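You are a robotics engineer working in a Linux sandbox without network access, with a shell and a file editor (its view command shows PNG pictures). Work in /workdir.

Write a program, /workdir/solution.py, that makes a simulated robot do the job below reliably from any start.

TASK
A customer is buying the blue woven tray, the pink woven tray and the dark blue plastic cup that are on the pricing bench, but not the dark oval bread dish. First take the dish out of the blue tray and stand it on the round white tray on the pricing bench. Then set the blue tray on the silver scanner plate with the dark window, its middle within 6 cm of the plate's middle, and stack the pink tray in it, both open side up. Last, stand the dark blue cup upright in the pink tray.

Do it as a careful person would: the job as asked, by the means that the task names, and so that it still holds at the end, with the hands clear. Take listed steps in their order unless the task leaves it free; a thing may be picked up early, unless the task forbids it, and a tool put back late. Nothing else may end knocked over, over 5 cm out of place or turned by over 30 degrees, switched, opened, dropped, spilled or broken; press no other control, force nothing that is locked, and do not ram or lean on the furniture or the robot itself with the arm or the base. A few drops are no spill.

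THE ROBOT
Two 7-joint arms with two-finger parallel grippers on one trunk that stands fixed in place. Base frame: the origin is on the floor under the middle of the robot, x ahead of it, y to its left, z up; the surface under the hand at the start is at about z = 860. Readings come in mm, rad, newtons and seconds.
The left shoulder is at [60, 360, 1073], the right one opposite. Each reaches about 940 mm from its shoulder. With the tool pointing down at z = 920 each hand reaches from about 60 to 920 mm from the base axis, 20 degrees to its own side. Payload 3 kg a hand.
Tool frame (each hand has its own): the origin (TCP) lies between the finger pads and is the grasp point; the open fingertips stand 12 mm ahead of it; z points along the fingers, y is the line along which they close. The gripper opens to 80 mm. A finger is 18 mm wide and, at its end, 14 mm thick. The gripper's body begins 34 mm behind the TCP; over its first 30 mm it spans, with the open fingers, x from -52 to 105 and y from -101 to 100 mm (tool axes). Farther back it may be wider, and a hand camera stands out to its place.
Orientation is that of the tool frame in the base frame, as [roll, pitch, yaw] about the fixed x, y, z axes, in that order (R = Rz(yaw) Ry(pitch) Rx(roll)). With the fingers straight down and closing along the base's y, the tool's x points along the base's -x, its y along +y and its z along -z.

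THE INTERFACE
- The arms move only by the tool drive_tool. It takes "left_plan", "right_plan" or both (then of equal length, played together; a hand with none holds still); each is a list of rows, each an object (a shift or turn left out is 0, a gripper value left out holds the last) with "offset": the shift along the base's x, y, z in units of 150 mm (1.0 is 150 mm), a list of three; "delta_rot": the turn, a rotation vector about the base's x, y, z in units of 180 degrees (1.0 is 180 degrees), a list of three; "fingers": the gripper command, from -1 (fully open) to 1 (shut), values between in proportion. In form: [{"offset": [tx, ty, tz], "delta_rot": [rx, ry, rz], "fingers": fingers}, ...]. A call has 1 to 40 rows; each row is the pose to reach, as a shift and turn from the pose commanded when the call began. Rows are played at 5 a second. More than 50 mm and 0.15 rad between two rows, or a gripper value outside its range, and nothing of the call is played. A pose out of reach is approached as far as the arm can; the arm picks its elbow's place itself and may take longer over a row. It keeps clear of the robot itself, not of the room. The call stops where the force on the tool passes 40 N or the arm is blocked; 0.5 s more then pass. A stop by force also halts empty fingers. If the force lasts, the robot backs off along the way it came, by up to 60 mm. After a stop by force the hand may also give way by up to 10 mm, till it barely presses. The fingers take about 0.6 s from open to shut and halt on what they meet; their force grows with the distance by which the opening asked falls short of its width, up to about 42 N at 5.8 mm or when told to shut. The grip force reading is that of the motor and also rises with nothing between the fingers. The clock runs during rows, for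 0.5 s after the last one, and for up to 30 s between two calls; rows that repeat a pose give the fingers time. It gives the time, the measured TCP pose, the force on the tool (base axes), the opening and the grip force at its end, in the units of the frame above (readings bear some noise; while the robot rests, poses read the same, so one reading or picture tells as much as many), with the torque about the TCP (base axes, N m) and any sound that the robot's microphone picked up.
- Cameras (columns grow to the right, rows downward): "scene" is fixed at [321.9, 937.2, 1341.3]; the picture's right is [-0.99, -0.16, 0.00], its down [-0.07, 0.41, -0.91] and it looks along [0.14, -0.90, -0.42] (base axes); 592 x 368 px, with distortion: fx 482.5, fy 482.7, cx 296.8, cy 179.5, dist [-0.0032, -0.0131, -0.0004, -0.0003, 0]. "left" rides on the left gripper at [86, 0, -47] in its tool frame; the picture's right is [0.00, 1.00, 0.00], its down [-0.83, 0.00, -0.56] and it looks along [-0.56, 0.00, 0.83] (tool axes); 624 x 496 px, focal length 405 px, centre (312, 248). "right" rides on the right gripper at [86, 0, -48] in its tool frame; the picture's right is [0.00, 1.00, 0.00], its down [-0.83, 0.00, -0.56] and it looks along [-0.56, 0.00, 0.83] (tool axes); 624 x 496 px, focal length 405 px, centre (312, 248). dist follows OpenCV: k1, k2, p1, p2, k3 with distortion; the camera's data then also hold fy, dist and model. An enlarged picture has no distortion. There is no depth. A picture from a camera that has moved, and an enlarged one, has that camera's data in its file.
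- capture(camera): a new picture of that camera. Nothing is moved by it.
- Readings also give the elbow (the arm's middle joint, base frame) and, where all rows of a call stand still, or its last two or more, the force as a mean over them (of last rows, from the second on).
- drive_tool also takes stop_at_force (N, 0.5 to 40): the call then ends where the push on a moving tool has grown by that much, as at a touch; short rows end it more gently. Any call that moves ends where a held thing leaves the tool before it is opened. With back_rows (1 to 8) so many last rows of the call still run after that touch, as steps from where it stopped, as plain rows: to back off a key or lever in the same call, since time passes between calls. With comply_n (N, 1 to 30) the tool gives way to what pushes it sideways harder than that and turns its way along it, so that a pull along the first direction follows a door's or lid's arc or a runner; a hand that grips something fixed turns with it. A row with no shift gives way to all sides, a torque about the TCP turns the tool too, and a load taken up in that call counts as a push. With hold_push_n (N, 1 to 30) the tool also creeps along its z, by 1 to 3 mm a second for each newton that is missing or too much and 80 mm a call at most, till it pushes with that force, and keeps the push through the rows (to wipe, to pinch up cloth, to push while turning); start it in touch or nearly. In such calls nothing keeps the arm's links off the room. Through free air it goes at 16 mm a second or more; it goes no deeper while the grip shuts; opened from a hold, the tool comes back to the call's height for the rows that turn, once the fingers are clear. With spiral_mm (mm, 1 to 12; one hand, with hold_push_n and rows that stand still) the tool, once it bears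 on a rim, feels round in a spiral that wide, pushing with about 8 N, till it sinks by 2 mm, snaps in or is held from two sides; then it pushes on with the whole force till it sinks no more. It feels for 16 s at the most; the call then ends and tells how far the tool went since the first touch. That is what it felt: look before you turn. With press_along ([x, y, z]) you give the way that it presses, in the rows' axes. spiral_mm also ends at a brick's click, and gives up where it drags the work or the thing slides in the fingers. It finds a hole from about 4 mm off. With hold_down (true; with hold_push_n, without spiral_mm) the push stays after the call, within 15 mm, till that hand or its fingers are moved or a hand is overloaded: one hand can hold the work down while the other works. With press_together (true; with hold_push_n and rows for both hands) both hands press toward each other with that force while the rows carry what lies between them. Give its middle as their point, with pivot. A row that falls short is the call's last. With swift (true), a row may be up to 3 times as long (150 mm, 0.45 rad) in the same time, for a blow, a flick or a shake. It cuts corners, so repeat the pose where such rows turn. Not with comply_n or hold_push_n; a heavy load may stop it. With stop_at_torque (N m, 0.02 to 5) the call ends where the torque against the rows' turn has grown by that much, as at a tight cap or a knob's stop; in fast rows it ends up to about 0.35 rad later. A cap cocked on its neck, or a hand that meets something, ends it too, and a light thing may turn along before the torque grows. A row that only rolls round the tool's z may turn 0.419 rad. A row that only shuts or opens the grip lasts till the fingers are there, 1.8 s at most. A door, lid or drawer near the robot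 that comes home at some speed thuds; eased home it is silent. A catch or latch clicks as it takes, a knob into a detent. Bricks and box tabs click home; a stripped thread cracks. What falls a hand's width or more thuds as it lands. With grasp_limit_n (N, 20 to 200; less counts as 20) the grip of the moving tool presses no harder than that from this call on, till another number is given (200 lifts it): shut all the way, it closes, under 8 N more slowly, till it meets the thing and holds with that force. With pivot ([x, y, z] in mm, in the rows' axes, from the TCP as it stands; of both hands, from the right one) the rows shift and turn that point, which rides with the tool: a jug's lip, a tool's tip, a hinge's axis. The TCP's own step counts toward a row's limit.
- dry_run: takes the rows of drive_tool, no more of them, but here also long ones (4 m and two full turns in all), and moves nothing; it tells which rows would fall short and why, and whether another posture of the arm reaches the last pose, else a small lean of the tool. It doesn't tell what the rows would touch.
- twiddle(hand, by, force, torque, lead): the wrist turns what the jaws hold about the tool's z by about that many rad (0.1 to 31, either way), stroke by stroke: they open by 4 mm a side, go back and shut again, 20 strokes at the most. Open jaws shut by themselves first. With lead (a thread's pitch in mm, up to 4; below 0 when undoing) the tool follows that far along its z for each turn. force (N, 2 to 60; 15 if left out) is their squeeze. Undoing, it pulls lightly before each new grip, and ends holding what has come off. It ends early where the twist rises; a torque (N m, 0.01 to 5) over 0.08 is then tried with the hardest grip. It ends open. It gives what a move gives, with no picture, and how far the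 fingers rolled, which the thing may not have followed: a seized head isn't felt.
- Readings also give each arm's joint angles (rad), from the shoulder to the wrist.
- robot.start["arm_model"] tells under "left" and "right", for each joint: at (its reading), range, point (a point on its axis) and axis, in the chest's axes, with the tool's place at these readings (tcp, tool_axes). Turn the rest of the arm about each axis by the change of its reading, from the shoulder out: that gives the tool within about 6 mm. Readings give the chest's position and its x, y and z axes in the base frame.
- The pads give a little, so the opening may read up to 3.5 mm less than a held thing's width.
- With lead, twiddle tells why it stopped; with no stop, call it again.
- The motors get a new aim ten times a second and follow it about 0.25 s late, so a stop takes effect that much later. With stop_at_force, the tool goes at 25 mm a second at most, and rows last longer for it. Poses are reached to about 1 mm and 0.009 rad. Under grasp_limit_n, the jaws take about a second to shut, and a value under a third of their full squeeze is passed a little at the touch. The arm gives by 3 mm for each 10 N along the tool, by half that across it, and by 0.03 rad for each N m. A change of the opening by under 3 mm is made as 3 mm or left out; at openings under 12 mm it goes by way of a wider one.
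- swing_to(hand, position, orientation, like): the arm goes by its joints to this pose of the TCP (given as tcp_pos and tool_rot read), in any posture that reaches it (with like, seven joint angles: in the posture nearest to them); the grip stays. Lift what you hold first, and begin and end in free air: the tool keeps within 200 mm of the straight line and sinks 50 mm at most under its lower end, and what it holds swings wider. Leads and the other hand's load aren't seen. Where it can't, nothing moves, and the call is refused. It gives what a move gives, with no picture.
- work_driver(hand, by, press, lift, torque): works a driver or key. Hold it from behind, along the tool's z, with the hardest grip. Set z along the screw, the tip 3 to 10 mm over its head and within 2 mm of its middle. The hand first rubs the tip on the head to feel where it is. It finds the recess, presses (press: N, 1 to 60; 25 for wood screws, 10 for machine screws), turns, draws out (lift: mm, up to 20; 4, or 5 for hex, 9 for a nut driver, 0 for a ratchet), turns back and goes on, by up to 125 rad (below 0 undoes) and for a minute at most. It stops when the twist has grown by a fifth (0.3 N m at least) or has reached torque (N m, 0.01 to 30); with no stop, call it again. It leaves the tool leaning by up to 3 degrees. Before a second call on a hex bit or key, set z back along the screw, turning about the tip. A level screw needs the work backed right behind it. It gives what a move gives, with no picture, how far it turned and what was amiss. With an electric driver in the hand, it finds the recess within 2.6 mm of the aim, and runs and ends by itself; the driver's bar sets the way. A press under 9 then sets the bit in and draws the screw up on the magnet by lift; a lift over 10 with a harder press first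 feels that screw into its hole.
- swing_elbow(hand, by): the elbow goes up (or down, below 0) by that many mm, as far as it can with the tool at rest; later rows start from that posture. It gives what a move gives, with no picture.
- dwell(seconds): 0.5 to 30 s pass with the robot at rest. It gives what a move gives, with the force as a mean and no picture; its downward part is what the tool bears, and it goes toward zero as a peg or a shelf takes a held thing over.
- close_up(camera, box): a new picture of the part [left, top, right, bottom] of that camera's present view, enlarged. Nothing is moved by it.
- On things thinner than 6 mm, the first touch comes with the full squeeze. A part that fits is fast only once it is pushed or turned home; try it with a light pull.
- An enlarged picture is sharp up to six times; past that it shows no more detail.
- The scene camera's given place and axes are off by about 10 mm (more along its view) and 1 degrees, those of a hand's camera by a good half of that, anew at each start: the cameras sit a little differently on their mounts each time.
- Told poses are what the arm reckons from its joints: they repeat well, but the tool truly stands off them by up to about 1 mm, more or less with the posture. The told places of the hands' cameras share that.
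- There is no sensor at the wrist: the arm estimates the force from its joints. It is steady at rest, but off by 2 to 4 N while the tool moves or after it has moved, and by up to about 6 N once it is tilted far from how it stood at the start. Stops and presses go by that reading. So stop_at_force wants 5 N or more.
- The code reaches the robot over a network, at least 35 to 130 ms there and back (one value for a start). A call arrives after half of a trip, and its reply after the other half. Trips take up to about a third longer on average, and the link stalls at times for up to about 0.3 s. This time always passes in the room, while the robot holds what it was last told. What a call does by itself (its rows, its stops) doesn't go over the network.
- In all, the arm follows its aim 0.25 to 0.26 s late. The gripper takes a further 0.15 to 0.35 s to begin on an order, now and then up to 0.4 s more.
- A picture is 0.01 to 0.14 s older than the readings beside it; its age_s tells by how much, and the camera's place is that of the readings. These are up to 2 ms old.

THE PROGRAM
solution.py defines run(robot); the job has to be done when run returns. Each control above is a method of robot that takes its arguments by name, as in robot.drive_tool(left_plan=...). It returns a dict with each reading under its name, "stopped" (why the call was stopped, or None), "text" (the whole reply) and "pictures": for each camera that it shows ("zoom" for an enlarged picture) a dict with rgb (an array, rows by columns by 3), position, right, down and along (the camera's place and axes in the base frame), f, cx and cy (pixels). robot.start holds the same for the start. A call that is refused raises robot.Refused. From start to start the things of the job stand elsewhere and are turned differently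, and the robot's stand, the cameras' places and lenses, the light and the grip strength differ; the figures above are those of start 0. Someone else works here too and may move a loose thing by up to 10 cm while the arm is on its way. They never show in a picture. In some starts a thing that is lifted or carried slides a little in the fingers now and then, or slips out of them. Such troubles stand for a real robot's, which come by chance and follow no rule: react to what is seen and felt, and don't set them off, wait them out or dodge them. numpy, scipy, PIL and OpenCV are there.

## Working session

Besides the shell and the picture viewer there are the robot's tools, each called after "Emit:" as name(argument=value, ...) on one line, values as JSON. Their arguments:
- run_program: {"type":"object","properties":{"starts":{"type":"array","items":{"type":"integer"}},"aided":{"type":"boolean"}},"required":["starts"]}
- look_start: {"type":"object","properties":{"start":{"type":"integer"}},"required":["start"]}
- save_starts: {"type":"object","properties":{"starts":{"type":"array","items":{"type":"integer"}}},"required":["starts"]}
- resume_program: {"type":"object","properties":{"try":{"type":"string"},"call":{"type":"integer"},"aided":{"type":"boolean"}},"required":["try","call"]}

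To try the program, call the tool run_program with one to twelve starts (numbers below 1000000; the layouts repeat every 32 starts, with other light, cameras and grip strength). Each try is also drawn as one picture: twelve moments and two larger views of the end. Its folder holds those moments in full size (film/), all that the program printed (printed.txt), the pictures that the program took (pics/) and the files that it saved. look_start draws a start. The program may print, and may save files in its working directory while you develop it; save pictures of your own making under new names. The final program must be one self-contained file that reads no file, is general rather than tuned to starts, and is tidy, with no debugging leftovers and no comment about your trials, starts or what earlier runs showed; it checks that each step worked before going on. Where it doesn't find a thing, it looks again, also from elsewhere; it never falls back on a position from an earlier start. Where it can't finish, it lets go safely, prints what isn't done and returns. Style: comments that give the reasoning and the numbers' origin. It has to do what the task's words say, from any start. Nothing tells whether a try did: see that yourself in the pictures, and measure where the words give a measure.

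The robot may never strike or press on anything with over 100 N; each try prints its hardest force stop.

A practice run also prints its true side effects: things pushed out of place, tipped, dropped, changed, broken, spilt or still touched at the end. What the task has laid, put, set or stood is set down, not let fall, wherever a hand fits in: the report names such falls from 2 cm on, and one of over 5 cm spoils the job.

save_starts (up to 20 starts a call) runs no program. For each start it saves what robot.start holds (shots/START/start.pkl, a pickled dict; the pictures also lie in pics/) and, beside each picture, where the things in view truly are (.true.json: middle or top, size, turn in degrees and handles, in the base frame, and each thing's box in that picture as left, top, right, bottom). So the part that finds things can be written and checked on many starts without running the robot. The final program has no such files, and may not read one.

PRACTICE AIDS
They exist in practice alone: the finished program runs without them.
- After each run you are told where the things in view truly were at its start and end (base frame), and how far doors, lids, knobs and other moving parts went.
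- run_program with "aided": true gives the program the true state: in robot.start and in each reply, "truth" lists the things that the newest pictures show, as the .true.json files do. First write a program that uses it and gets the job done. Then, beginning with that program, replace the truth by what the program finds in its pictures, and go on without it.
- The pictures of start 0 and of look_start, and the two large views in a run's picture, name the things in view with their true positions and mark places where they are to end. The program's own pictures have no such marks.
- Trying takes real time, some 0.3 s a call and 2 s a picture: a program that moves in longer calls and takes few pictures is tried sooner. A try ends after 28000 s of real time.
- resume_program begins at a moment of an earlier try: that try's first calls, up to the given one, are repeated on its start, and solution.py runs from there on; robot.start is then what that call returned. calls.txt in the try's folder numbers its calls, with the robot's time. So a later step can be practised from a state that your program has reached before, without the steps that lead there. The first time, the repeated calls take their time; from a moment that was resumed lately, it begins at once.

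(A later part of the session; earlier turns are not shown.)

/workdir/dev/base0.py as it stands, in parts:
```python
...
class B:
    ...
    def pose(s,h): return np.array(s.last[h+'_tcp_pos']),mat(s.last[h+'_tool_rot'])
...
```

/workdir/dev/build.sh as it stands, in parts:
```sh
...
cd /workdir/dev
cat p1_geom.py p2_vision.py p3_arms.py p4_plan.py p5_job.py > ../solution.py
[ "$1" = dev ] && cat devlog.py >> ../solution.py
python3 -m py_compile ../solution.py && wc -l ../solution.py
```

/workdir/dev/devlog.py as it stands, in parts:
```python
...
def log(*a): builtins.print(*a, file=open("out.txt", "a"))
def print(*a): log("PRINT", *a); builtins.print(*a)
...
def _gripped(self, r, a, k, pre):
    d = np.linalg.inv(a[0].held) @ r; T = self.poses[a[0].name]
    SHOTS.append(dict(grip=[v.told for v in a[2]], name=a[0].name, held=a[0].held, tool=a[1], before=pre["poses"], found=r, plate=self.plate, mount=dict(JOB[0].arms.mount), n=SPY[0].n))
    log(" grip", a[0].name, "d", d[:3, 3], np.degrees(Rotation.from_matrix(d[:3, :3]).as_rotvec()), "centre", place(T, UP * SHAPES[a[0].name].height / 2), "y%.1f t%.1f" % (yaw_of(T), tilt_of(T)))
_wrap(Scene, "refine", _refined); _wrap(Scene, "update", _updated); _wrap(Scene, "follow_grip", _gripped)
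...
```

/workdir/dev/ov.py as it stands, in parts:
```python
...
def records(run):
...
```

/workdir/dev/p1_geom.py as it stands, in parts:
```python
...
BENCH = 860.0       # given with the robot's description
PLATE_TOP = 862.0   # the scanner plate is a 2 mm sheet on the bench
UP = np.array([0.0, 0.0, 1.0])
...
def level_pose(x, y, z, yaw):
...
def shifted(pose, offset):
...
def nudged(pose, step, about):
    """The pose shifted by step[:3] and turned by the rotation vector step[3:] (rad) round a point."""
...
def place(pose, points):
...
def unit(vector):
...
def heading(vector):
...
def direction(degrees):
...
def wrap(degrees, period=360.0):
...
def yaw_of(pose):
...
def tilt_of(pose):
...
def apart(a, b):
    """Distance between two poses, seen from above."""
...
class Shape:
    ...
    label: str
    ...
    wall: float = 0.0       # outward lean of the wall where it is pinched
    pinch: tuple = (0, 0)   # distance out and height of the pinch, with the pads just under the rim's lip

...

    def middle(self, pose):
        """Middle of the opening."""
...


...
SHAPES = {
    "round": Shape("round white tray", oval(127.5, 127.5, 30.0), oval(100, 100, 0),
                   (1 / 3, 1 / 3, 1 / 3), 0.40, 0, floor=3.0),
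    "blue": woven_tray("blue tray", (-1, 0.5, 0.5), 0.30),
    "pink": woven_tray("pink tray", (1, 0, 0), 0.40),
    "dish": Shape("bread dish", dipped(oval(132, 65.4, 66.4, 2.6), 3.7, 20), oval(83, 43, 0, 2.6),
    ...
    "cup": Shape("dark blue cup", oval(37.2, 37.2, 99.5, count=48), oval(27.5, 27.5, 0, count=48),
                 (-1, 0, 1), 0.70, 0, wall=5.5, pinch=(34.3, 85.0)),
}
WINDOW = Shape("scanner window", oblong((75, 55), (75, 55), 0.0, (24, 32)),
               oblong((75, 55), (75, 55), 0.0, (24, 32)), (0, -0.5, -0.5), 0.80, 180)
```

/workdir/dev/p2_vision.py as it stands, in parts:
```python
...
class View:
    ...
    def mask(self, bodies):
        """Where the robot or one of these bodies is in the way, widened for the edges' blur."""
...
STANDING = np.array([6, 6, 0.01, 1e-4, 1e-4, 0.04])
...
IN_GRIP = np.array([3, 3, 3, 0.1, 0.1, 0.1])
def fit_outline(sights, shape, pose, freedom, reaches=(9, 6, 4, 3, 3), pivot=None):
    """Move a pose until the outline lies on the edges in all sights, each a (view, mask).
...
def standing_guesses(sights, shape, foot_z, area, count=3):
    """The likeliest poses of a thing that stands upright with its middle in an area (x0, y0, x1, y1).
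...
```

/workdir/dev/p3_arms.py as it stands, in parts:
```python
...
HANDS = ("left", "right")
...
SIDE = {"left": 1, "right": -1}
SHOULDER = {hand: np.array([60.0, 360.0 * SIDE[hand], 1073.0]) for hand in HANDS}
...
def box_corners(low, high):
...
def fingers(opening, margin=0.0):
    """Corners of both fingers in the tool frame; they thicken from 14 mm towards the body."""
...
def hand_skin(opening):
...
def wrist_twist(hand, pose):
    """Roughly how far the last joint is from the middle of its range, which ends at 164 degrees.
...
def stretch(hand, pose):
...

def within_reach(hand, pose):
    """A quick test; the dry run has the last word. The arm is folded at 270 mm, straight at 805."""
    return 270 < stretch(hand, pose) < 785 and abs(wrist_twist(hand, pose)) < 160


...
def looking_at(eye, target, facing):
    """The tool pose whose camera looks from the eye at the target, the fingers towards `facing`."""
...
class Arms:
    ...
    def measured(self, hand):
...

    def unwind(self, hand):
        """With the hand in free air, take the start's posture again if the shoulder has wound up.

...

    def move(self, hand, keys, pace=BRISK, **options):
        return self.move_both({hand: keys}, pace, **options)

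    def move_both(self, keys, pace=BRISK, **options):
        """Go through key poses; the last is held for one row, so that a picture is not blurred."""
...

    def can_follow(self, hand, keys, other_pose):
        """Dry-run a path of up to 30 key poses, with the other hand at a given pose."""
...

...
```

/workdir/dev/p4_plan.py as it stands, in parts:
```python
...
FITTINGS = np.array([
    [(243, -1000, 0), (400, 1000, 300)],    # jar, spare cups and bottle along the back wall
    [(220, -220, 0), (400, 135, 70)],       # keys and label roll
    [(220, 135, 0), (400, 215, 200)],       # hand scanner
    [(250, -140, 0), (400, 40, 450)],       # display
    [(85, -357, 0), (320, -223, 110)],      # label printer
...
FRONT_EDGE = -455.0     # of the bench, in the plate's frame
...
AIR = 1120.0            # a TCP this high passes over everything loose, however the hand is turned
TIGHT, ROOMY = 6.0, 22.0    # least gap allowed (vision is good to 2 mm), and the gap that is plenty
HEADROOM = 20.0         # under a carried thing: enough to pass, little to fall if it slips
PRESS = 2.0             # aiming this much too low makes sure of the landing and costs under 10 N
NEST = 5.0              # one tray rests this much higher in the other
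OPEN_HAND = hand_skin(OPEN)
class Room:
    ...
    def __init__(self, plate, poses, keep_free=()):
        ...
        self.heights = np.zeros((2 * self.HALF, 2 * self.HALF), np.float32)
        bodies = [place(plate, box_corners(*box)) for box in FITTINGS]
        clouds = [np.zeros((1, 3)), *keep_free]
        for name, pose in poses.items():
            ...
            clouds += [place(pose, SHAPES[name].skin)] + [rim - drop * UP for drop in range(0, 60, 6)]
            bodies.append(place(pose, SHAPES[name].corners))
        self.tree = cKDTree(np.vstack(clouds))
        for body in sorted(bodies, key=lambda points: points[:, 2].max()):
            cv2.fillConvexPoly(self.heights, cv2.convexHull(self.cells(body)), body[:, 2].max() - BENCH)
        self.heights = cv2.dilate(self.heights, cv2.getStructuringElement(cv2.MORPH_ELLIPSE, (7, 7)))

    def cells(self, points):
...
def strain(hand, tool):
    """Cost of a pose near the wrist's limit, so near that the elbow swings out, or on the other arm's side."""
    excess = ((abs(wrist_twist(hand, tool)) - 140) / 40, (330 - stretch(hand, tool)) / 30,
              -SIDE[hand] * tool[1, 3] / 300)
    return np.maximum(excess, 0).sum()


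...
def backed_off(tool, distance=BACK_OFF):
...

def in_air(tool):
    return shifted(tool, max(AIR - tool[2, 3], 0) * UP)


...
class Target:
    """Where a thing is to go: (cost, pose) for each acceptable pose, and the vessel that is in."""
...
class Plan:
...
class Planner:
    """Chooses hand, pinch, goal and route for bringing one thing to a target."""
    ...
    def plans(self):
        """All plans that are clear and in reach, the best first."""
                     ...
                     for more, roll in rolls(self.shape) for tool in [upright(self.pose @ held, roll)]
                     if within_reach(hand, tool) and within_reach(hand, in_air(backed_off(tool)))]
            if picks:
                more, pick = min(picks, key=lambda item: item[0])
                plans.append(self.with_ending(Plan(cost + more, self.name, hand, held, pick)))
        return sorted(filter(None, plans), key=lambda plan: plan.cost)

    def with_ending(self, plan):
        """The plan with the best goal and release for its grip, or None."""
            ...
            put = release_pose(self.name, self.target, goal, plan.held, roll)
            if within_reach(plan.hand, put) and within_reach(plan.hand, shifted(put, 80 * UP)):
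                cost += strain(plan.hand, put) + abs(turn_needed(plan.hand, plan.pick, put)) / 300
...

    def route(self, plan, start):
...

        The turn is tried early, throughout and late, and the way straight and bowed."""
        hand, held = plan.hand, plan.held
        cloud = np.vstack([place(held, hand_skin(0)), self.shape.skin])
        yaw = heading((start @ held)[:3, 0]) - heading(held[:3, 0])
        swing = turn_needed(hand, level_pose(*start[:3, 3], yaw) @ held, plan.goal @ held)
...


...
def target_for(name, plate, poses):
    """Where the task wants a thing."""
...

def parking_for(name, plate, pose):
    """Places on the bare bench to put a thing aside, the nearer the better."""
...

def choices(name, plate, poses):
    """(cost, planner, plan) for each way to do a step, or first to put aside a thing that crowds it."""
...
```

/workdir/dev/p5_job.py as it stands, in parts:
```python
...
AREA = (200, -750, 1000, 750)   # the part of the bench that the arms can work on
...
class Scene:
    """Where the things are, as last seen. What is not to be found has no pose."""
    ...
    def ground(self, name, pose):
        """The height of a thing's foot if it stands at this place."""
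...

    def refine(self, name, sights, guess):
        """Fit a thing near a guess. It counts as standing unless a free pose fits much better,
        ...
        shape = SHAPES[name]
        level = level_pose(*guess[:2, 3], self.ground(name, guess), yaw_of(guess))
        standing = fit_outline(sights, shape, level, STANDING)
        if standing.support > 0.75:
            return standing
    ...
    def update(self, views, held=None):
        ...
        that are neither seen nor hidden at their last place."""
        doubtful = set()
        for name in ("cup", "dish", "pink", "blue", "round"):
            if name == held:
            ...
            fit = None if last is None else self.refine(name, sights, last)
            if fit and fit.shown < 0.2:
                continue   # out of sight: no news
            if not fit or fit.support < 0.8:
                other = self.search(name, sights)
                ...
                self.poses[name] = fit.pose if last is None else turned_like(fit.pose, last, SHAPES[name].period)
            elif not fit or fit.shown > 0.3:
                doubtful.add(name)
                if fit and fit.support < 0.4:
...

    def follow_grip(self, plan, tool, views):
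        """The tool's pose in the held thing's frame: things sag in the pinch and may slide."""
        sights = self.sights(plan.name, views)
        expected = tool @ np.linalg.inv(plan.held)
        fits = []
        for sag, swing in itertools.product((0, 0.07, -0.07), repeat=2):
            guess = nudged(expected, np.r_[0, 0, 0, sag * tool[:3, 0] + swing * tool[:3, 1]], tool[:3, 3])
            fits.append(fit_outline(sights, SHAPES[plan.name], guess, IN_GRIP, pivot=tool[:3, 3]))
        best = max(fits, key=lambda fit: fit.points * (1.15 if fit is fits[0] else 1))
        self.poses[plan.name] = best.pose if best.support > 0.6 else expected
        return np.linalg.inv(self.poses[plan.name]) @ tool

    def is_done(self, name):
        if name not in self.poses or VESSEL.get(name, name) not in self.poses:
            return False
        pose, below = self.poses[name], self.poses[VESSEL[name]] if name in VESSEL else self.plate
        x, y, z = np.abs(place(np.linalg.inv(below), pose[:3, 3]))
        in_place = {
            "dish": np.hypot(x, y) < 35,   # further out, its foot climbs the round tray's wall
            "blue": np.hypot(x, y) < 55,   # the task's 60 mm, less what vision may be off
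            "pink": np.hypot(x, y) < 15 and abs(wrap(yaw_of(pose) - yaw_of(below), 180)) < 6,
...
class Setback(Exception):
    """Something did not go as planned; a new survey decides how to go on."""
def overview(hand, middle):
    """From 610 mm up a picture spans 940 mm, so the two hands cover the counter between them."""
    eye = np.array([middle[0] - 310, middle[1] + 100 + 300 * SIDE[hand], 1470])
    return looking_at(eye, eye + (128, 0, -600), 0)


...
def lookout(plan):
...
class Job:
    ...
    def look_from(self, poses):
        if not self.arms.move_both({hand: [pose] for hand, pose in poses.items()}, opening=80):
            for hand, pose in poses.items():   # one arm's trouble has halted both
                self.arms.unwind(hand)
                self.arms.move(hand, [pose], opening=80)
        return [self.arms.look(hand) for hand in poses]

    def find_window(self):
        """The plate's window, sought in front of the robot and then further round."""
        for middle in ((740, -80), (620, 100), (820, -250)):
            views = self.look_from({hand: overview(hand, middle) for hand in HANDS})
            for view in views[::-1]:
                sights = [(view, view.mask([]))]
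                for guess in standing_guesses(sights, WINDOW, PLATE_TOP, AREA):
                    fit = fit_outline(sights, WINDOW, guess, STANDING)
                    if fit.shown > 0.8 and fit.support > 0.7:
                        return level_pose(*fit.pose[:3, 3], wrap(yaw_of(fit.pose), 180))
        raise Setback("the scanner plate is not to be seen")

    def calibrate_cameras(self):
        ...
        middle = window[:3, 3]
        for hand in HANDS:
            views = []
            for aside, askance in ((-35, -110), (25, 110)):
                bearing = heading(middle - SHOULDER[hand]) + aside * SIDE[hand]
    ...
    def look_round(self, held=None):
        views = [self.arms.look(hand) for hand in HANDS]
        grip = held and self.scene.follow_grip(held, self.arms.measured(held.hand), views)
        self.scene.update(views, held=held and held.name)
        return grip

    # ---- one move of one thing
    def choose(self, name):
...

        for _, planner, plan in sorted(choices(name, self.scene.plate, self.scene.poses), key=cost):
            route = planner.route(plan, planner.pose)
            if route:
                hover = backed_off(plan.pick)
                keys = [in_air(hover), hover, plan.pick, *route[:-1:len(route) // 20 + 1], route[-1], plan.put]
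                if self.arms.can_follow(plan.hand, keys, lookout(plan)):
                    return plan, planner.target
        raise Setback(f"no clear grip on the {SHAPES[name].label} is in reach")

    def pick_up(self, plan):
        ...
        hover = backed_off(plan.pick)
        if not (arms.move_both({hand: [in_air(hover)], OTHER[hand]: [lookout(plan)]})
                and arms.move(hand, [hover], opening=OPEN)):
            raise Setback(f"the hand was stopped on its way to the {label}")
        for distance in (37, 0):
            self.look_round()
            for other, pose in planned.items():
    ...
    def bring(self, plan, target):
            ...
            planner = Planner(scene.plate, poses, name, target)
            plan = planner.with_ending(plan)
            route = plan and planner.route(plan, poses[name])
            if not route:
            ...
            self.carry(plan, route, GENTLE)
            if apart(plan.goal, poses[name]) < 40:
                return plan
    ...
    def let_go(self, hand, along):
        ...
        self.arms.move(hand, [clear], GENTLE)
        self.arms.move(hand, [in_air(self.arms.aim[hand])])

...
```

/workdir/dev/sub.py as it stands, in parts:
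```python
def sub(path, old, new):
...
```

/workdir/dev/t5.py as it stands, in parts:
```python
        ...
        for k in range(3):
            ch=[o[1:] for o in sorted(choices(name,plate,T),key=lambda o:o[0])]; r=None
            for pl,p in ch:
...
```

```bash
cd /workdir/dev; python3 - <<'E'
from sub import sub
# deeper cup pinch
sub('p1_geom.py','pinch=(34.3, 85.0)','pinch=(33.3, 74.0)')
sub('p1_geom.py',"# distance out and height of the pinch, with the pads just under the rim's lip","# distance out and height of the pinch: under the rim's lip, as deep as it allows")

# arms
sub('p3_arms.py','''def within_reach(hand, pose):
    """A quick test; the dry run has the last word. The arm is folded at 270 mm, straight at 805."""
    return 270 < stretch(hand, pose) < 785 and abs(wrist_twist(hand, pose)) < 160
''','''def within_reach(hand, pose, spare=0.0):
    """A quick test; the dry run has the last word. The arm is folded at 270 mm, straight at 805."""
    return 270 + spare < stretch(hand, pose) < 798 - spare and abs(wrist_twist(hand, pose)) < 172 - spare / 2
''')
s=open('p3_arms.py').read()
a=s.index('    def unwind(self, hand):'); b=s.index('    def move(self, hand, keys')
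s=s[:a]+'''    def is_wound_up(self, hand):
        """The shoulder's first and third joints can drift against each other till one is at its end."""
        return np.abs(self.reading[hand + "_joint angles"][0:3:2]).max() > 1.0

    def reset_posture(self, hand):
        """Swing an arm that is in free air back to how it stood at the start."""
        start = self.robot.start
        try:
            self.reading = self.robot.swing_to(hand=hand, position=start[hand + "_tcp_pos"],
                                               orientation=start[hand + "_tool_rot"],
                                               like=start[hand + "_joint angles"])
        except self.robot.Refused as refusal:
            print(f"The {hand} arm stays as it is: {refusal}")
        self.aim[hand] = self.measured(hand)

'''+s[b:]
open('p3_arms.py','w').write(s)

# planning
sub('p4_plan.py','HEADROOM = 20.0         # under a carried thing: enough to pass, little to fall if it slips',
 'HEADROOM = 15.0         # under a carried thing: enough to pass, little to fall if it slips\nSPARE = 12.0            # of the reach is left unplanned, for the corrections after later looks')
sub('p4_plan.py','''        bodies = [place(plate, box_corners(*box)) for box in FITTINGS]
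''','''        bodies = [[place(plate, box_corners(*box))] for box in FITTINGS]
''')
sub('p4_plan.py','''            bodies.append(place(pose, SHAPES[name].corners))
        self.tree = cKDTree(np.vstack(clouds))
        for body in sorted(bodies, key=lambda points: points[:, 2].max()):
            cv2.fillConvexPoly(self.heights, cv2.convexHull(self.cells(body)), body[:, 2].max() - BENCH)
''','''            bodies.append([place(pose, SHAPES[name].corners), place(pose, SHAPES[name].foot + SHAPES[name].floor * UP)])
        self.tree = cKDTree(np.vstack(clouds))
        # From the lowest body up, draw its top and then, for a vessel, its floor.
        for part in itertools.chain(*sorted(bodies, key=lambda parts: parts[0][:, 2].max())):
            cv2.fillConvexPoly(self.heights, cv2.convexHull(self.cells(part)), part[:, 2].max() - BENCH)
''')
sub('p4_plan.py','''def in_air(tool):
    return shifted(tool, max(AIR - tool[2, 3], 0) * UP)
''','''def in_air(hand, tool):
    """Straight above, or drawn towards the shoulder where that would stretch the arm."""
    raised = shifted(tool, max(AIR - tool[2, 3], 0) * UP)
    return shifted(raised, max(stretch(hand, raised) - 770, 0) * direction(heading(SHOULDER[hand] - tool[:3, 3])))


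def drooping(shape, held):
    """Where a thing's skin gets to if it slides down to its rim in the pinch.

    The lip then parts the pads, and the thing sags by its leverage: a tray by 12 degrees."""
    sag = np.radians(shape.pinch[0] / 11) * unit(np.cross(held[:3, 3], UP))
    return place(nudged(np.eye(4), np.r_[0, 0, shape.pinch[1] - shape.height, sag], held[:3, 3]), shape.skin)
''')
sub('p4_plan.py','''if within_reach(hand, tool) and within_reach(hand, in_air(backed_off(tool)))]''','''if within_reach(hand, tool, SPARE) and within_reach(hand, backed_off(tool), SPARE)]''')
sub('p4_plan.py','''plans.append(self.with_ending(Plan(cost + more, self.name, hand, held, pick)))''','''plans.append(self.with_ending(Plan(cost + more, self.name, hand, held, pick), SPARE))''')
sub('p4_plan.py','''    def with_ending(self, plan):''','''    def with_ending(self, plan, spare):''')
sub('p4_plan.py','''if within_reach(plan.hand, put) and within_reach(plan.hand, shifted(put, 80 * UP)):''','''if within_reach(plan.hand, put, spare) and within_reach(plan.hand, shifted(put, 80 * UP), spare):''')
sub('p4_plan.py','''        The turn is tried early, throughout and late, and the way straight and bowed."""
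        hand, held = plan.hand, plan.held
        cloud = np.vstack([place(held, hand_skin(0)), self.shape.skin])
''','''        The turn is tried early, throughout and late, and the way straight and bowed. On a long
        way there has to be room for the thing to droop."""
        hand, held = plan.hand, plan.held
        cloud = np.vstack([place(held, hand_skin(0)), self.shape.skin]
                          + [drooping(self.shape, held)] * int(apart(start, plan.goal) > NEAR))
''')
sub('p4_plan.py','''NEST = 5.0 ''','''NEAR = 40.0             # a thing this near its goal is set down without another look
NEST = 5.0 ''')
sub('p4_plan.py','''    """Cost of a pose near the wrist's limit, so near that the elbow swings out, or on the other arm's side."""
    excess = ((abs(wrist_twist(hand, tool)) - 140) / 40, (330 - stretch(hand, tool)) / 30,
              -SIDE[hand] * tool[1, 3] / 300)
''','''    """Cost of a pose near the wrist's limit, so close that the elbow swings out, so far that the
    arm is nearly straight, or on the other arm's side."""
    twist, reach = abs(wrist_twist(hand, tool)), stretch(hand, tool)
    excess = ((twist - 140) / 40, (twist - 158) / 4, (330 - reach) / 30, (reach - 760) / 40,
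              -SIDE[hand] * tool[1, 3] / 300)
''')
s=open('p4_plan.py').read()
a=s.index('def parking_for')
s=s[:a]+'''def parking_for(name, plate, pose, wish):
    """Places on the bare bench round a thing's pose, the more like a wished-for pose the better."""
    shape = SHAPES[name]
    goals = []
    for x, y in itertools.product(range(-200, 201, 40), repeat=2):
        for off in (0, 20, -20, 50, -50, 80, -80) if shape.period else (0, 90, 180, -90):
            goal = level_pose(pose[0, 3] + x, pose[1, 3] + y, BENCH, yaw_of(pose) + off)
            turned = abs(wrap(yaw_of(goal) - yaw_of(wish), shape.period)) if shape.period else 0
            if place(np.linalg.inv(plate) @ goal, shape.foot)[:, 0].min() > FRONT_EDGE + 40:
                goals.append((apart(goal, wish) / 150 + turned / 50, goal))
    return Target(goals, aside=True)


def direct_choices(name, plate, poses):
    """(cost, planner, plan) for each way to do a step, or first to put aside a thing that crowds it."""
    target = target_for(name, plate, poses)
    planner = Planner(plate, poses, name, target)
    options = [(plan.cost, planner, plan) for plan in planner.plans()]
    for blocker in {"dish": ["cup"], "blue": ["cup", "pink"], "pink": ["cup"], "cup": []}[name]:
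        if blocker not in poses:
            continue
        rest = {other: pose for other, pose in poses.items() if other != blocker}
        for free in Planner(plate, rest, name, target).plans()[:1]:
            cost = free.cost + 2.5   # an extra move is worth a little more than one tight gap
            if all(cost < option[0] for option in options):
                needed = [place(tool, OPEN_HAND) for tool in (free.pick, backed_off(free.pick), free.put)]
                needed.append(place(free.goal, SHAPES[name].skin))
                parking = parking_for(blocker, plate, poses[blocker], poses[blocker])
                aside = Planner(plate, poses, blocker, parking, needed)
                options += [(cost + plan.cost / 100, aside, plan) for plan in aside.plans()]
    return options


def halfway_choices(name, plate, poses):
    """The same for taking a thing part of the way, where no one grip reaches from pick to goal."""
    goal = target_for(name, plate, poses).goals[0][1]
    planner = Planner(plate, poses, name, parking_for(name, plate, poses[name], goal))
    return [(plan.cost, planner, plan) for plan in planner.plans()]
'''
open('p4_plan.py','w').write(s)

# job
sub('p5_job.py','''    """From 610 mm up a picture spans 940 mm, so the two hands cover the counter between them."""
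    eye = np.array([middle[0] - 310, middle[1] + 100 + 300 * SIDE[hand], 1470])
    return looking_at(eye, eye + (128, 0, -600), 0)
''','''    """From 600 mm up a picture spans 920 mm, so the two hands cover the counter between them.

    The hand is not sent further out than 440 mm, where the arm is nearly straight at this height."""
    eye = np.array([min(middle[0] - 320, 440), middle[1] + 100 + 300 * SIDE[hand], 1460])
    return looking_at(eye, (middle[0] - 140, eye[1], BENCH), 0)
''')
sub('p5_job.py','''            for hand, pose in poses.items():   # one arm's trouble has halted both
                self.arms.unwind(hand)
                self.arms.move(hand, [pose], opening=80)
''','''            for hand, pose in poses.items():   # one arm's trouble has halted both
                if not self.arms.move(hand, [pose], opening=80):
                    self.arms.reset_posture(hand)
                    self.arms.move(hand, [pose], opening=80)
''')
sub('p5_job.py','((740, -80), (620, 100), (820, -250))','((760, -100), (850, 100), (850, -250), (620, 0))')
sub('p5_job.py','''            for view in views[::-1]:
                sights = [(view, view.mask([]))]
                for guess in standing_guesses(sights, WINDOW, PLATE_TOP, AREA):
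                    fit = fit_outline(sights, WINDOW, guess, STANDING)
                    if fit.shown > 0.8 and fit.support > 0.7:
                        return level_pose(*fit.pose[:3, 3], wrap(yaw_of(fit.pose), 180))
''','''            # One picture at a time, for the cameras do not agree yet.
            fits = [fit_outline(sights, WINDOW, guess, STANDING)
                    for sights in ([(view, view.mask([]))] for view in views)
                    for guess in standing_guesses(sights, WINDOW, PLATE_TOP, AREA)]
            fit = max(fits, key=lambda fit: fit.points)
            if fit.shown > 0.6 and fit.support > 0.7:
                return level_pose(*fit.pose[:3, 3], wrap(yaw_of(fit.pose), 180))
''')
sub('p5_job.py','''        for hand in HANDS:
            self.arms.unwind(hand)
''','')
sub('p5_job.py','''        views = self.look_from({hand: overview(hand, middle) for hand in HANDS})
        for offset''','''        views = self.look_from({hand: overview(hand, middle) for hand in HANDS})
        for hand in filter(self.arms.is_wound_up, HANDS):
            self.arms.reset_posture(hand)
            self.arms.move(hand, [overview(hand, middle)])
        for offset''')
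sub('p5_job.py','''        for _, planner, plan in sorted(choices(name, self.scene.plate, self.scene.poses), key=cost):
            route = planner.route(plan, planner.pose)
            if route:
                hover = backed_off(plan.pick)
                keys = [in_air(hover), hover, plan.pick, *route[:-1:len(route) // 20 + 1], route[-1], plan.put]
                if self.arms.can_follow(plan.hand, keys, lookout(plan)):
                    return plan, planner.target
''','''        for choices in (direct_choices, halfway_choices):
            for _, planner, plan in sorted(choices(name, self.scene.plate, self.scene.poses), key=cost):
                route, hover = planner.route(plan, planner.pose), backed_off(plan.pick)
                if route and self.arms.can_follow(plan.hand, lookout(plan), [
                        in_air(plan.hand, hover), hover, plan.pick, *route[:-1:len(route) // 20 + 1], route[-1], plan.put]):
                    return plan, planner.target
''')
sub('p3_arms.py','def can_follow(self, hand, keys, other_pose):','def can_follow(self, hand, other_pose, keys):')
sub('p5_job.py','arms.move_both({hand: [in_air(hover)],','arms.move_both({hand: [in_air(hand, hover)],')
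sub('p5_job.py','self.arms.move(hand, [in_air(self.arms.aim[hand])])','self.arms.move(hand, [in_air(hand, self.arms.aim[hand])])')
sub('p5_job.py','''        for distance in (37, 0):
''','''        for distance in (SHAPES[name].height - SHAPES[name].pinch[1] + 24, 0):
''')
sub('p5_job.py','''            plan = planner.with_ending(plan)
''','''            plan = planner.with_ending(plan, SPARE / 2) or planner.with_ending(plan, 0)
''')
sub('p5_job.py','if apart(plan.goal, poses[name]) < 40:','if apart(plan.goal, poses[name]) <= NEAR:')
sub('p5_job.py','''"blue": np.hypot(x, y) < 55, ''','''"blue": np.hypot(x, y) < 57, ''')
# blue follows pink
sub('p5_job.py','''        doubtful = set()
''','''        doubtful, stacked = set(), self.is_done("pink")
''')
sub('p5_job.py','''            elif not fit or fit.shown > 0.3:
''','''            elif name == "blue" and stacked and "pink" in self.poses:
                # Not to be seen, so it is still under the pink tray, wherever that was pushed.
                self.poses[name] = self.standing_at(name, self.poses["pink"])
            elif not fit or fit.shown > 0.3:
''')
sub('p5_job.py','''            if fit and fit.shown < 0.2:
                continue   # out of sight: no news
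''','''            if fit and fit.shown < 0.2 and not (name == "blue" and stacked and not self.is_done("pink")):
                continue   # out of sight: no news
''')
sub('p5_job.py','''    def refine(self, name, sights, guess):''','''    def standing_at(self, name, pose):
        return level_pose(*pose[:2, 3], self.ground(name, pose), yaw_of(pose))

    def refine(self, name, sights, guess):''')
sub('p5_job.py','''        level = level_pose(*guess[:2, 3], self.ground(name, guess), yaw_of(guess))
        standing = fit_outline(sights, shape, level, STANDING)
''','''        standing = fit_outline(sights, shape, self.standing_at(name, guess), STANDING)
''')
s=open('p5_job.py').read()
a=s.index('    def follow_grip'); b=s.index('    def is_done')
s=s[:a]+'''    def follow_grip(self, plan, tool, views):
        """The tool's pose in the held thing's frame, or None if the thing is not seen in the fingers.

        Things sag and swing (rad) in the pinch and slide down (mm); mostly a little, at times far."""
        sights, pinch = self.sights(plan.name, views), tool[:3, 3]
        expected = tool @ np.linalg.inv(plan.held)
        for sags, swings, slides in (((0, 0.07, -0.07), (0, 0.07, -0.07), (0,)),
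                                     ((0, 0.2, -0.2), np.linspace(-0.7, 0.7, 9), (0, 12, 24))):
            guesses = [nudged(expected, np.r_[0, 0, -slide, sag * tool[:3, 0] + swing * tool[:3, 1]], pinch)
                       for sag, swing, slide in itertools.product(sags, swings, slides)]
            fits = [fit_outline(sights, SHAPES[plan.name], guess, IN_GRIP, pivot=pinch) for guess in guesses]
            best = max(fits, key=lambda fit: fit.points * (1.15 if fit is fits[0] else 1))
            if best.support > 0.7:
                break
        self.poses[plan.name] = best.pose
        return np.linalg.inv(best.pose) @ tool if best.support > 0.55 else None

'''+s[b:]
open('p5_job.py','w').write(s)
sub('p5_job.py','''        grip = held and self.scene.follow_grip(held, self.arms.measured(held.hand), views)
''','''        grip = held and self.scene.follow_grip(held, self.arms.measured(held.hand), views)
        if held and grip is None:
            raise Setback(f"the {SHAPES[held.name].label} is not where the fingers should hold it")
''')
sub('devlog.py','''    d = np.linalg.inv(a[0].held) @ r;''','''    if r is None: log(" GRIP LOST"); r = np.linalg.inv(self.poses[a[0].name]) @ a[1]
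    d = np.linalg.inv(a[0].held) @ r;''')
sub('devlog.py','''"y%.1f t%.1f" % (yaw_of(T), tilt_of(T)))''','''"y%.1f t%.1f" % (yaw_of(T), tilt_of(T)), "sup %.2f" % fit_outline(self.sights(a[0].name, a[2]), SHAPES[a[0].name], T, IN_GRIP * 1e-3, (3,)).support)''')
sub('t5.py','sorted(choices(name,plate,T),key=lambda o:o[0])]','sorted(direct_choices(name,plate,T),key=lambda o:o[0])]')
E
./build.sh dev
cat > t12.py <<'E'
# replay follow_grip on recorded shots
__name__='x'
exec(open('/workdir/dev/ov.py').read())
for run in sys.argv[1:]:
  out=[]
  for r,views in records(run):
    if 'grip' not in r: continue
    sc=Scene(r['plate']); sc.poses=dict(r['before']); t=time.time()
    h=sc.follow_grip(Plan(0,r['name'],'left',r['held'],None),r['tool'],views); T=sc.poses[r['name']]
    f=fit_outline(sc.sights(r['name'],views),SHAPES[r['name']],T,IN_GRIP*1e-3,(3,))
    c=place(T,UP*SHAPES[r['name']].height/2)
    tr=[x for v in views for x in v.shot['truth'] or [] if x['name'] in('plastic cup','woven tray','bread dish') and np.linalg.norm(x['centre']-c)<45]
    e='e%.0f/%.0f'%(np.linalg.norm(tr[0]['centre']-c),tr[0]['tilt']-tilt_of(T)) if tr else ''
    out.append('%s %.2f %s%s'%(r['name'][:2],f.support,e,' WIDE' if time.time()-t>.9 else ''))
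  print(run,' | '.join(out),flush=True)
E
python3 t12.py 013_start{16,6,10,12,14,15,17,19} 011_start{2,5,6,8}
```

```text
1350 ../solution.py
013_start16 di 0.92 e1/0 | di 0.97 e1/-0 | bl 1.00 e2/0 | bl 1.00 e2/-0 | pi 1.00 e1/1 | pi 0.99 e1/0 | cu 0.97 e1/-0 | cu 0.96 e2/-0
013_start6 di 0.99 e1/-0 | di 1.00 e1/0 | bl 0.98 e2/-0 | bl 1.00 e2/-0 | pi 1.00 e1/1 | pi 0.99 e1/0 | cu 0.91 e1/-1 | cu 0.80 e1/1
013_start10 di 0.96 e2/-1 | di 0.93 e3/-2 | bl 0.82 e5/-0 | bl 1.00 e2/0 | pi 1.00 e2/1 | pi 0.99 e1/-0 | cu 1.00 e1/-1 | cu 1.00 e2/1
013_start12 di 0.92 e1/-1 | di 0.90 e2/0 | bl 0.92 e3/0 | bl 1.00 e1/-0 | pi 1.00 e2/-0 | pi 0.97 e1/0 | cu 0.97 e2/-1 | cu 0.90 e1/1
013_start14 di 0.97 e1/-2 | di 0.99 e2/0 | bl 0.99 e1/-0 | bl 0.99 e2/0 | pi 1.00 e4/-0 | pi 0.99 e2/1 | cu 1.00 e1/-1 | cu 0.97 e1/-0 | cu 1.00 e1/-1 | cu 1.00 e1/0
013_start15 di 0.99 e1/-1 | di 0.87 e1/0 | bl 1.00 e2/0 | bl 0.97 e2/0 | pi 0.95 e5/0 | pi 0.97 e3/-0 | cu 1.00 e1/-0 | cu 0.98 e1/1
013_start17 di 0.97 e2/-1 | di 0.94 e1/0 | bl 0.90 e2/0 | bl 0.95 e2/-0 | pi 1.00 e2/-0 | pi 0.99 e1/-0 | cu 1.00 e1/-1 | cu 0.95 e2/0
013_start19 di 0.99 e0/-1 | di 0.91 e0/-0 | bl 1.00 e2/1 | bl 1.00 e1/-1 | pi 1.00 e1/-0 | pi 0.97 e1/0 | cu 0.97 e0/-1 | cu 0.99 e1/1
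011_start2 di 0.99 e3/-1 | di 0.93 e1/0 | bl 0.98 e1/-0 | bl 0.96 e1/-0 | pi 1.00 e1/1 | pi 0.98 e1/-0 | cu 1.00 e1/-1 | cu 0.94 e1/0
011_start5 di 0.99 e1/-1 | di 0.90 e3/-1 | bl 0.94 e1/-0 | bl 1.00 e1/-0 | pi 0.91 e2/0 | pi 1.00 e1/-0 | pi 1.00 e1/0 | cu 1.00 e1/-1 | cu 1.00 e1/-1
011_start6 di 0.98 e2/-1 | di 0.96 e1/0 | bl 1.00 e1/-0 | bl 1.00 e0/0 | pi 0.80 e2/-1 | pi 1.00 e3/0 | cu 1.00 e0/-1 | cu 0.95 e1/1 | cu 0.95 e1/0 | cu 0.95 e1/1 | cu 0.95 e1/-0
011_start8 di 0.98 e2/-1 | di 0.91 e1/0 | bl 0.96 e2/0 | bl 0.82 e6/-2 | pi 1.00 e1/0 | pi 0.98 e1/-0 | cu 1.00 e2/0 | cu 0.95 e2/-1 | di 0.81 e1/-0
```

```bash
cd /workdir; ls dev; wc -l dev/p*.py; ls runs | tail -5
```

```text
base0.py
build.sh
devlog.py
e1.py
e2.py
e3.py
e4.py
grips.py
last_dev_solution.py
mont.py
off.py
ov.py
p1_geom.py
p2_vision.py
p3_arms.py
p4_plan.py
p5_job.py
pics.py
sub.py
t1.py
t10.py
t11.py
t12.py
t2.py
t3.py
t4.py
t5.py
t6.py
t7.py
t8.py
t9.py
vis0.py
zoom.py
  173 dev/p1_geom.py
  241 dev/p2_vision.py
  197 dev/p3_arms.py
  294 dev/p4_plan.py
  371 dev/p5_job.py
    8 dev/pics.py
 1284 total
013_start16
013_start17
013_start18
013_start19
013_start6
```

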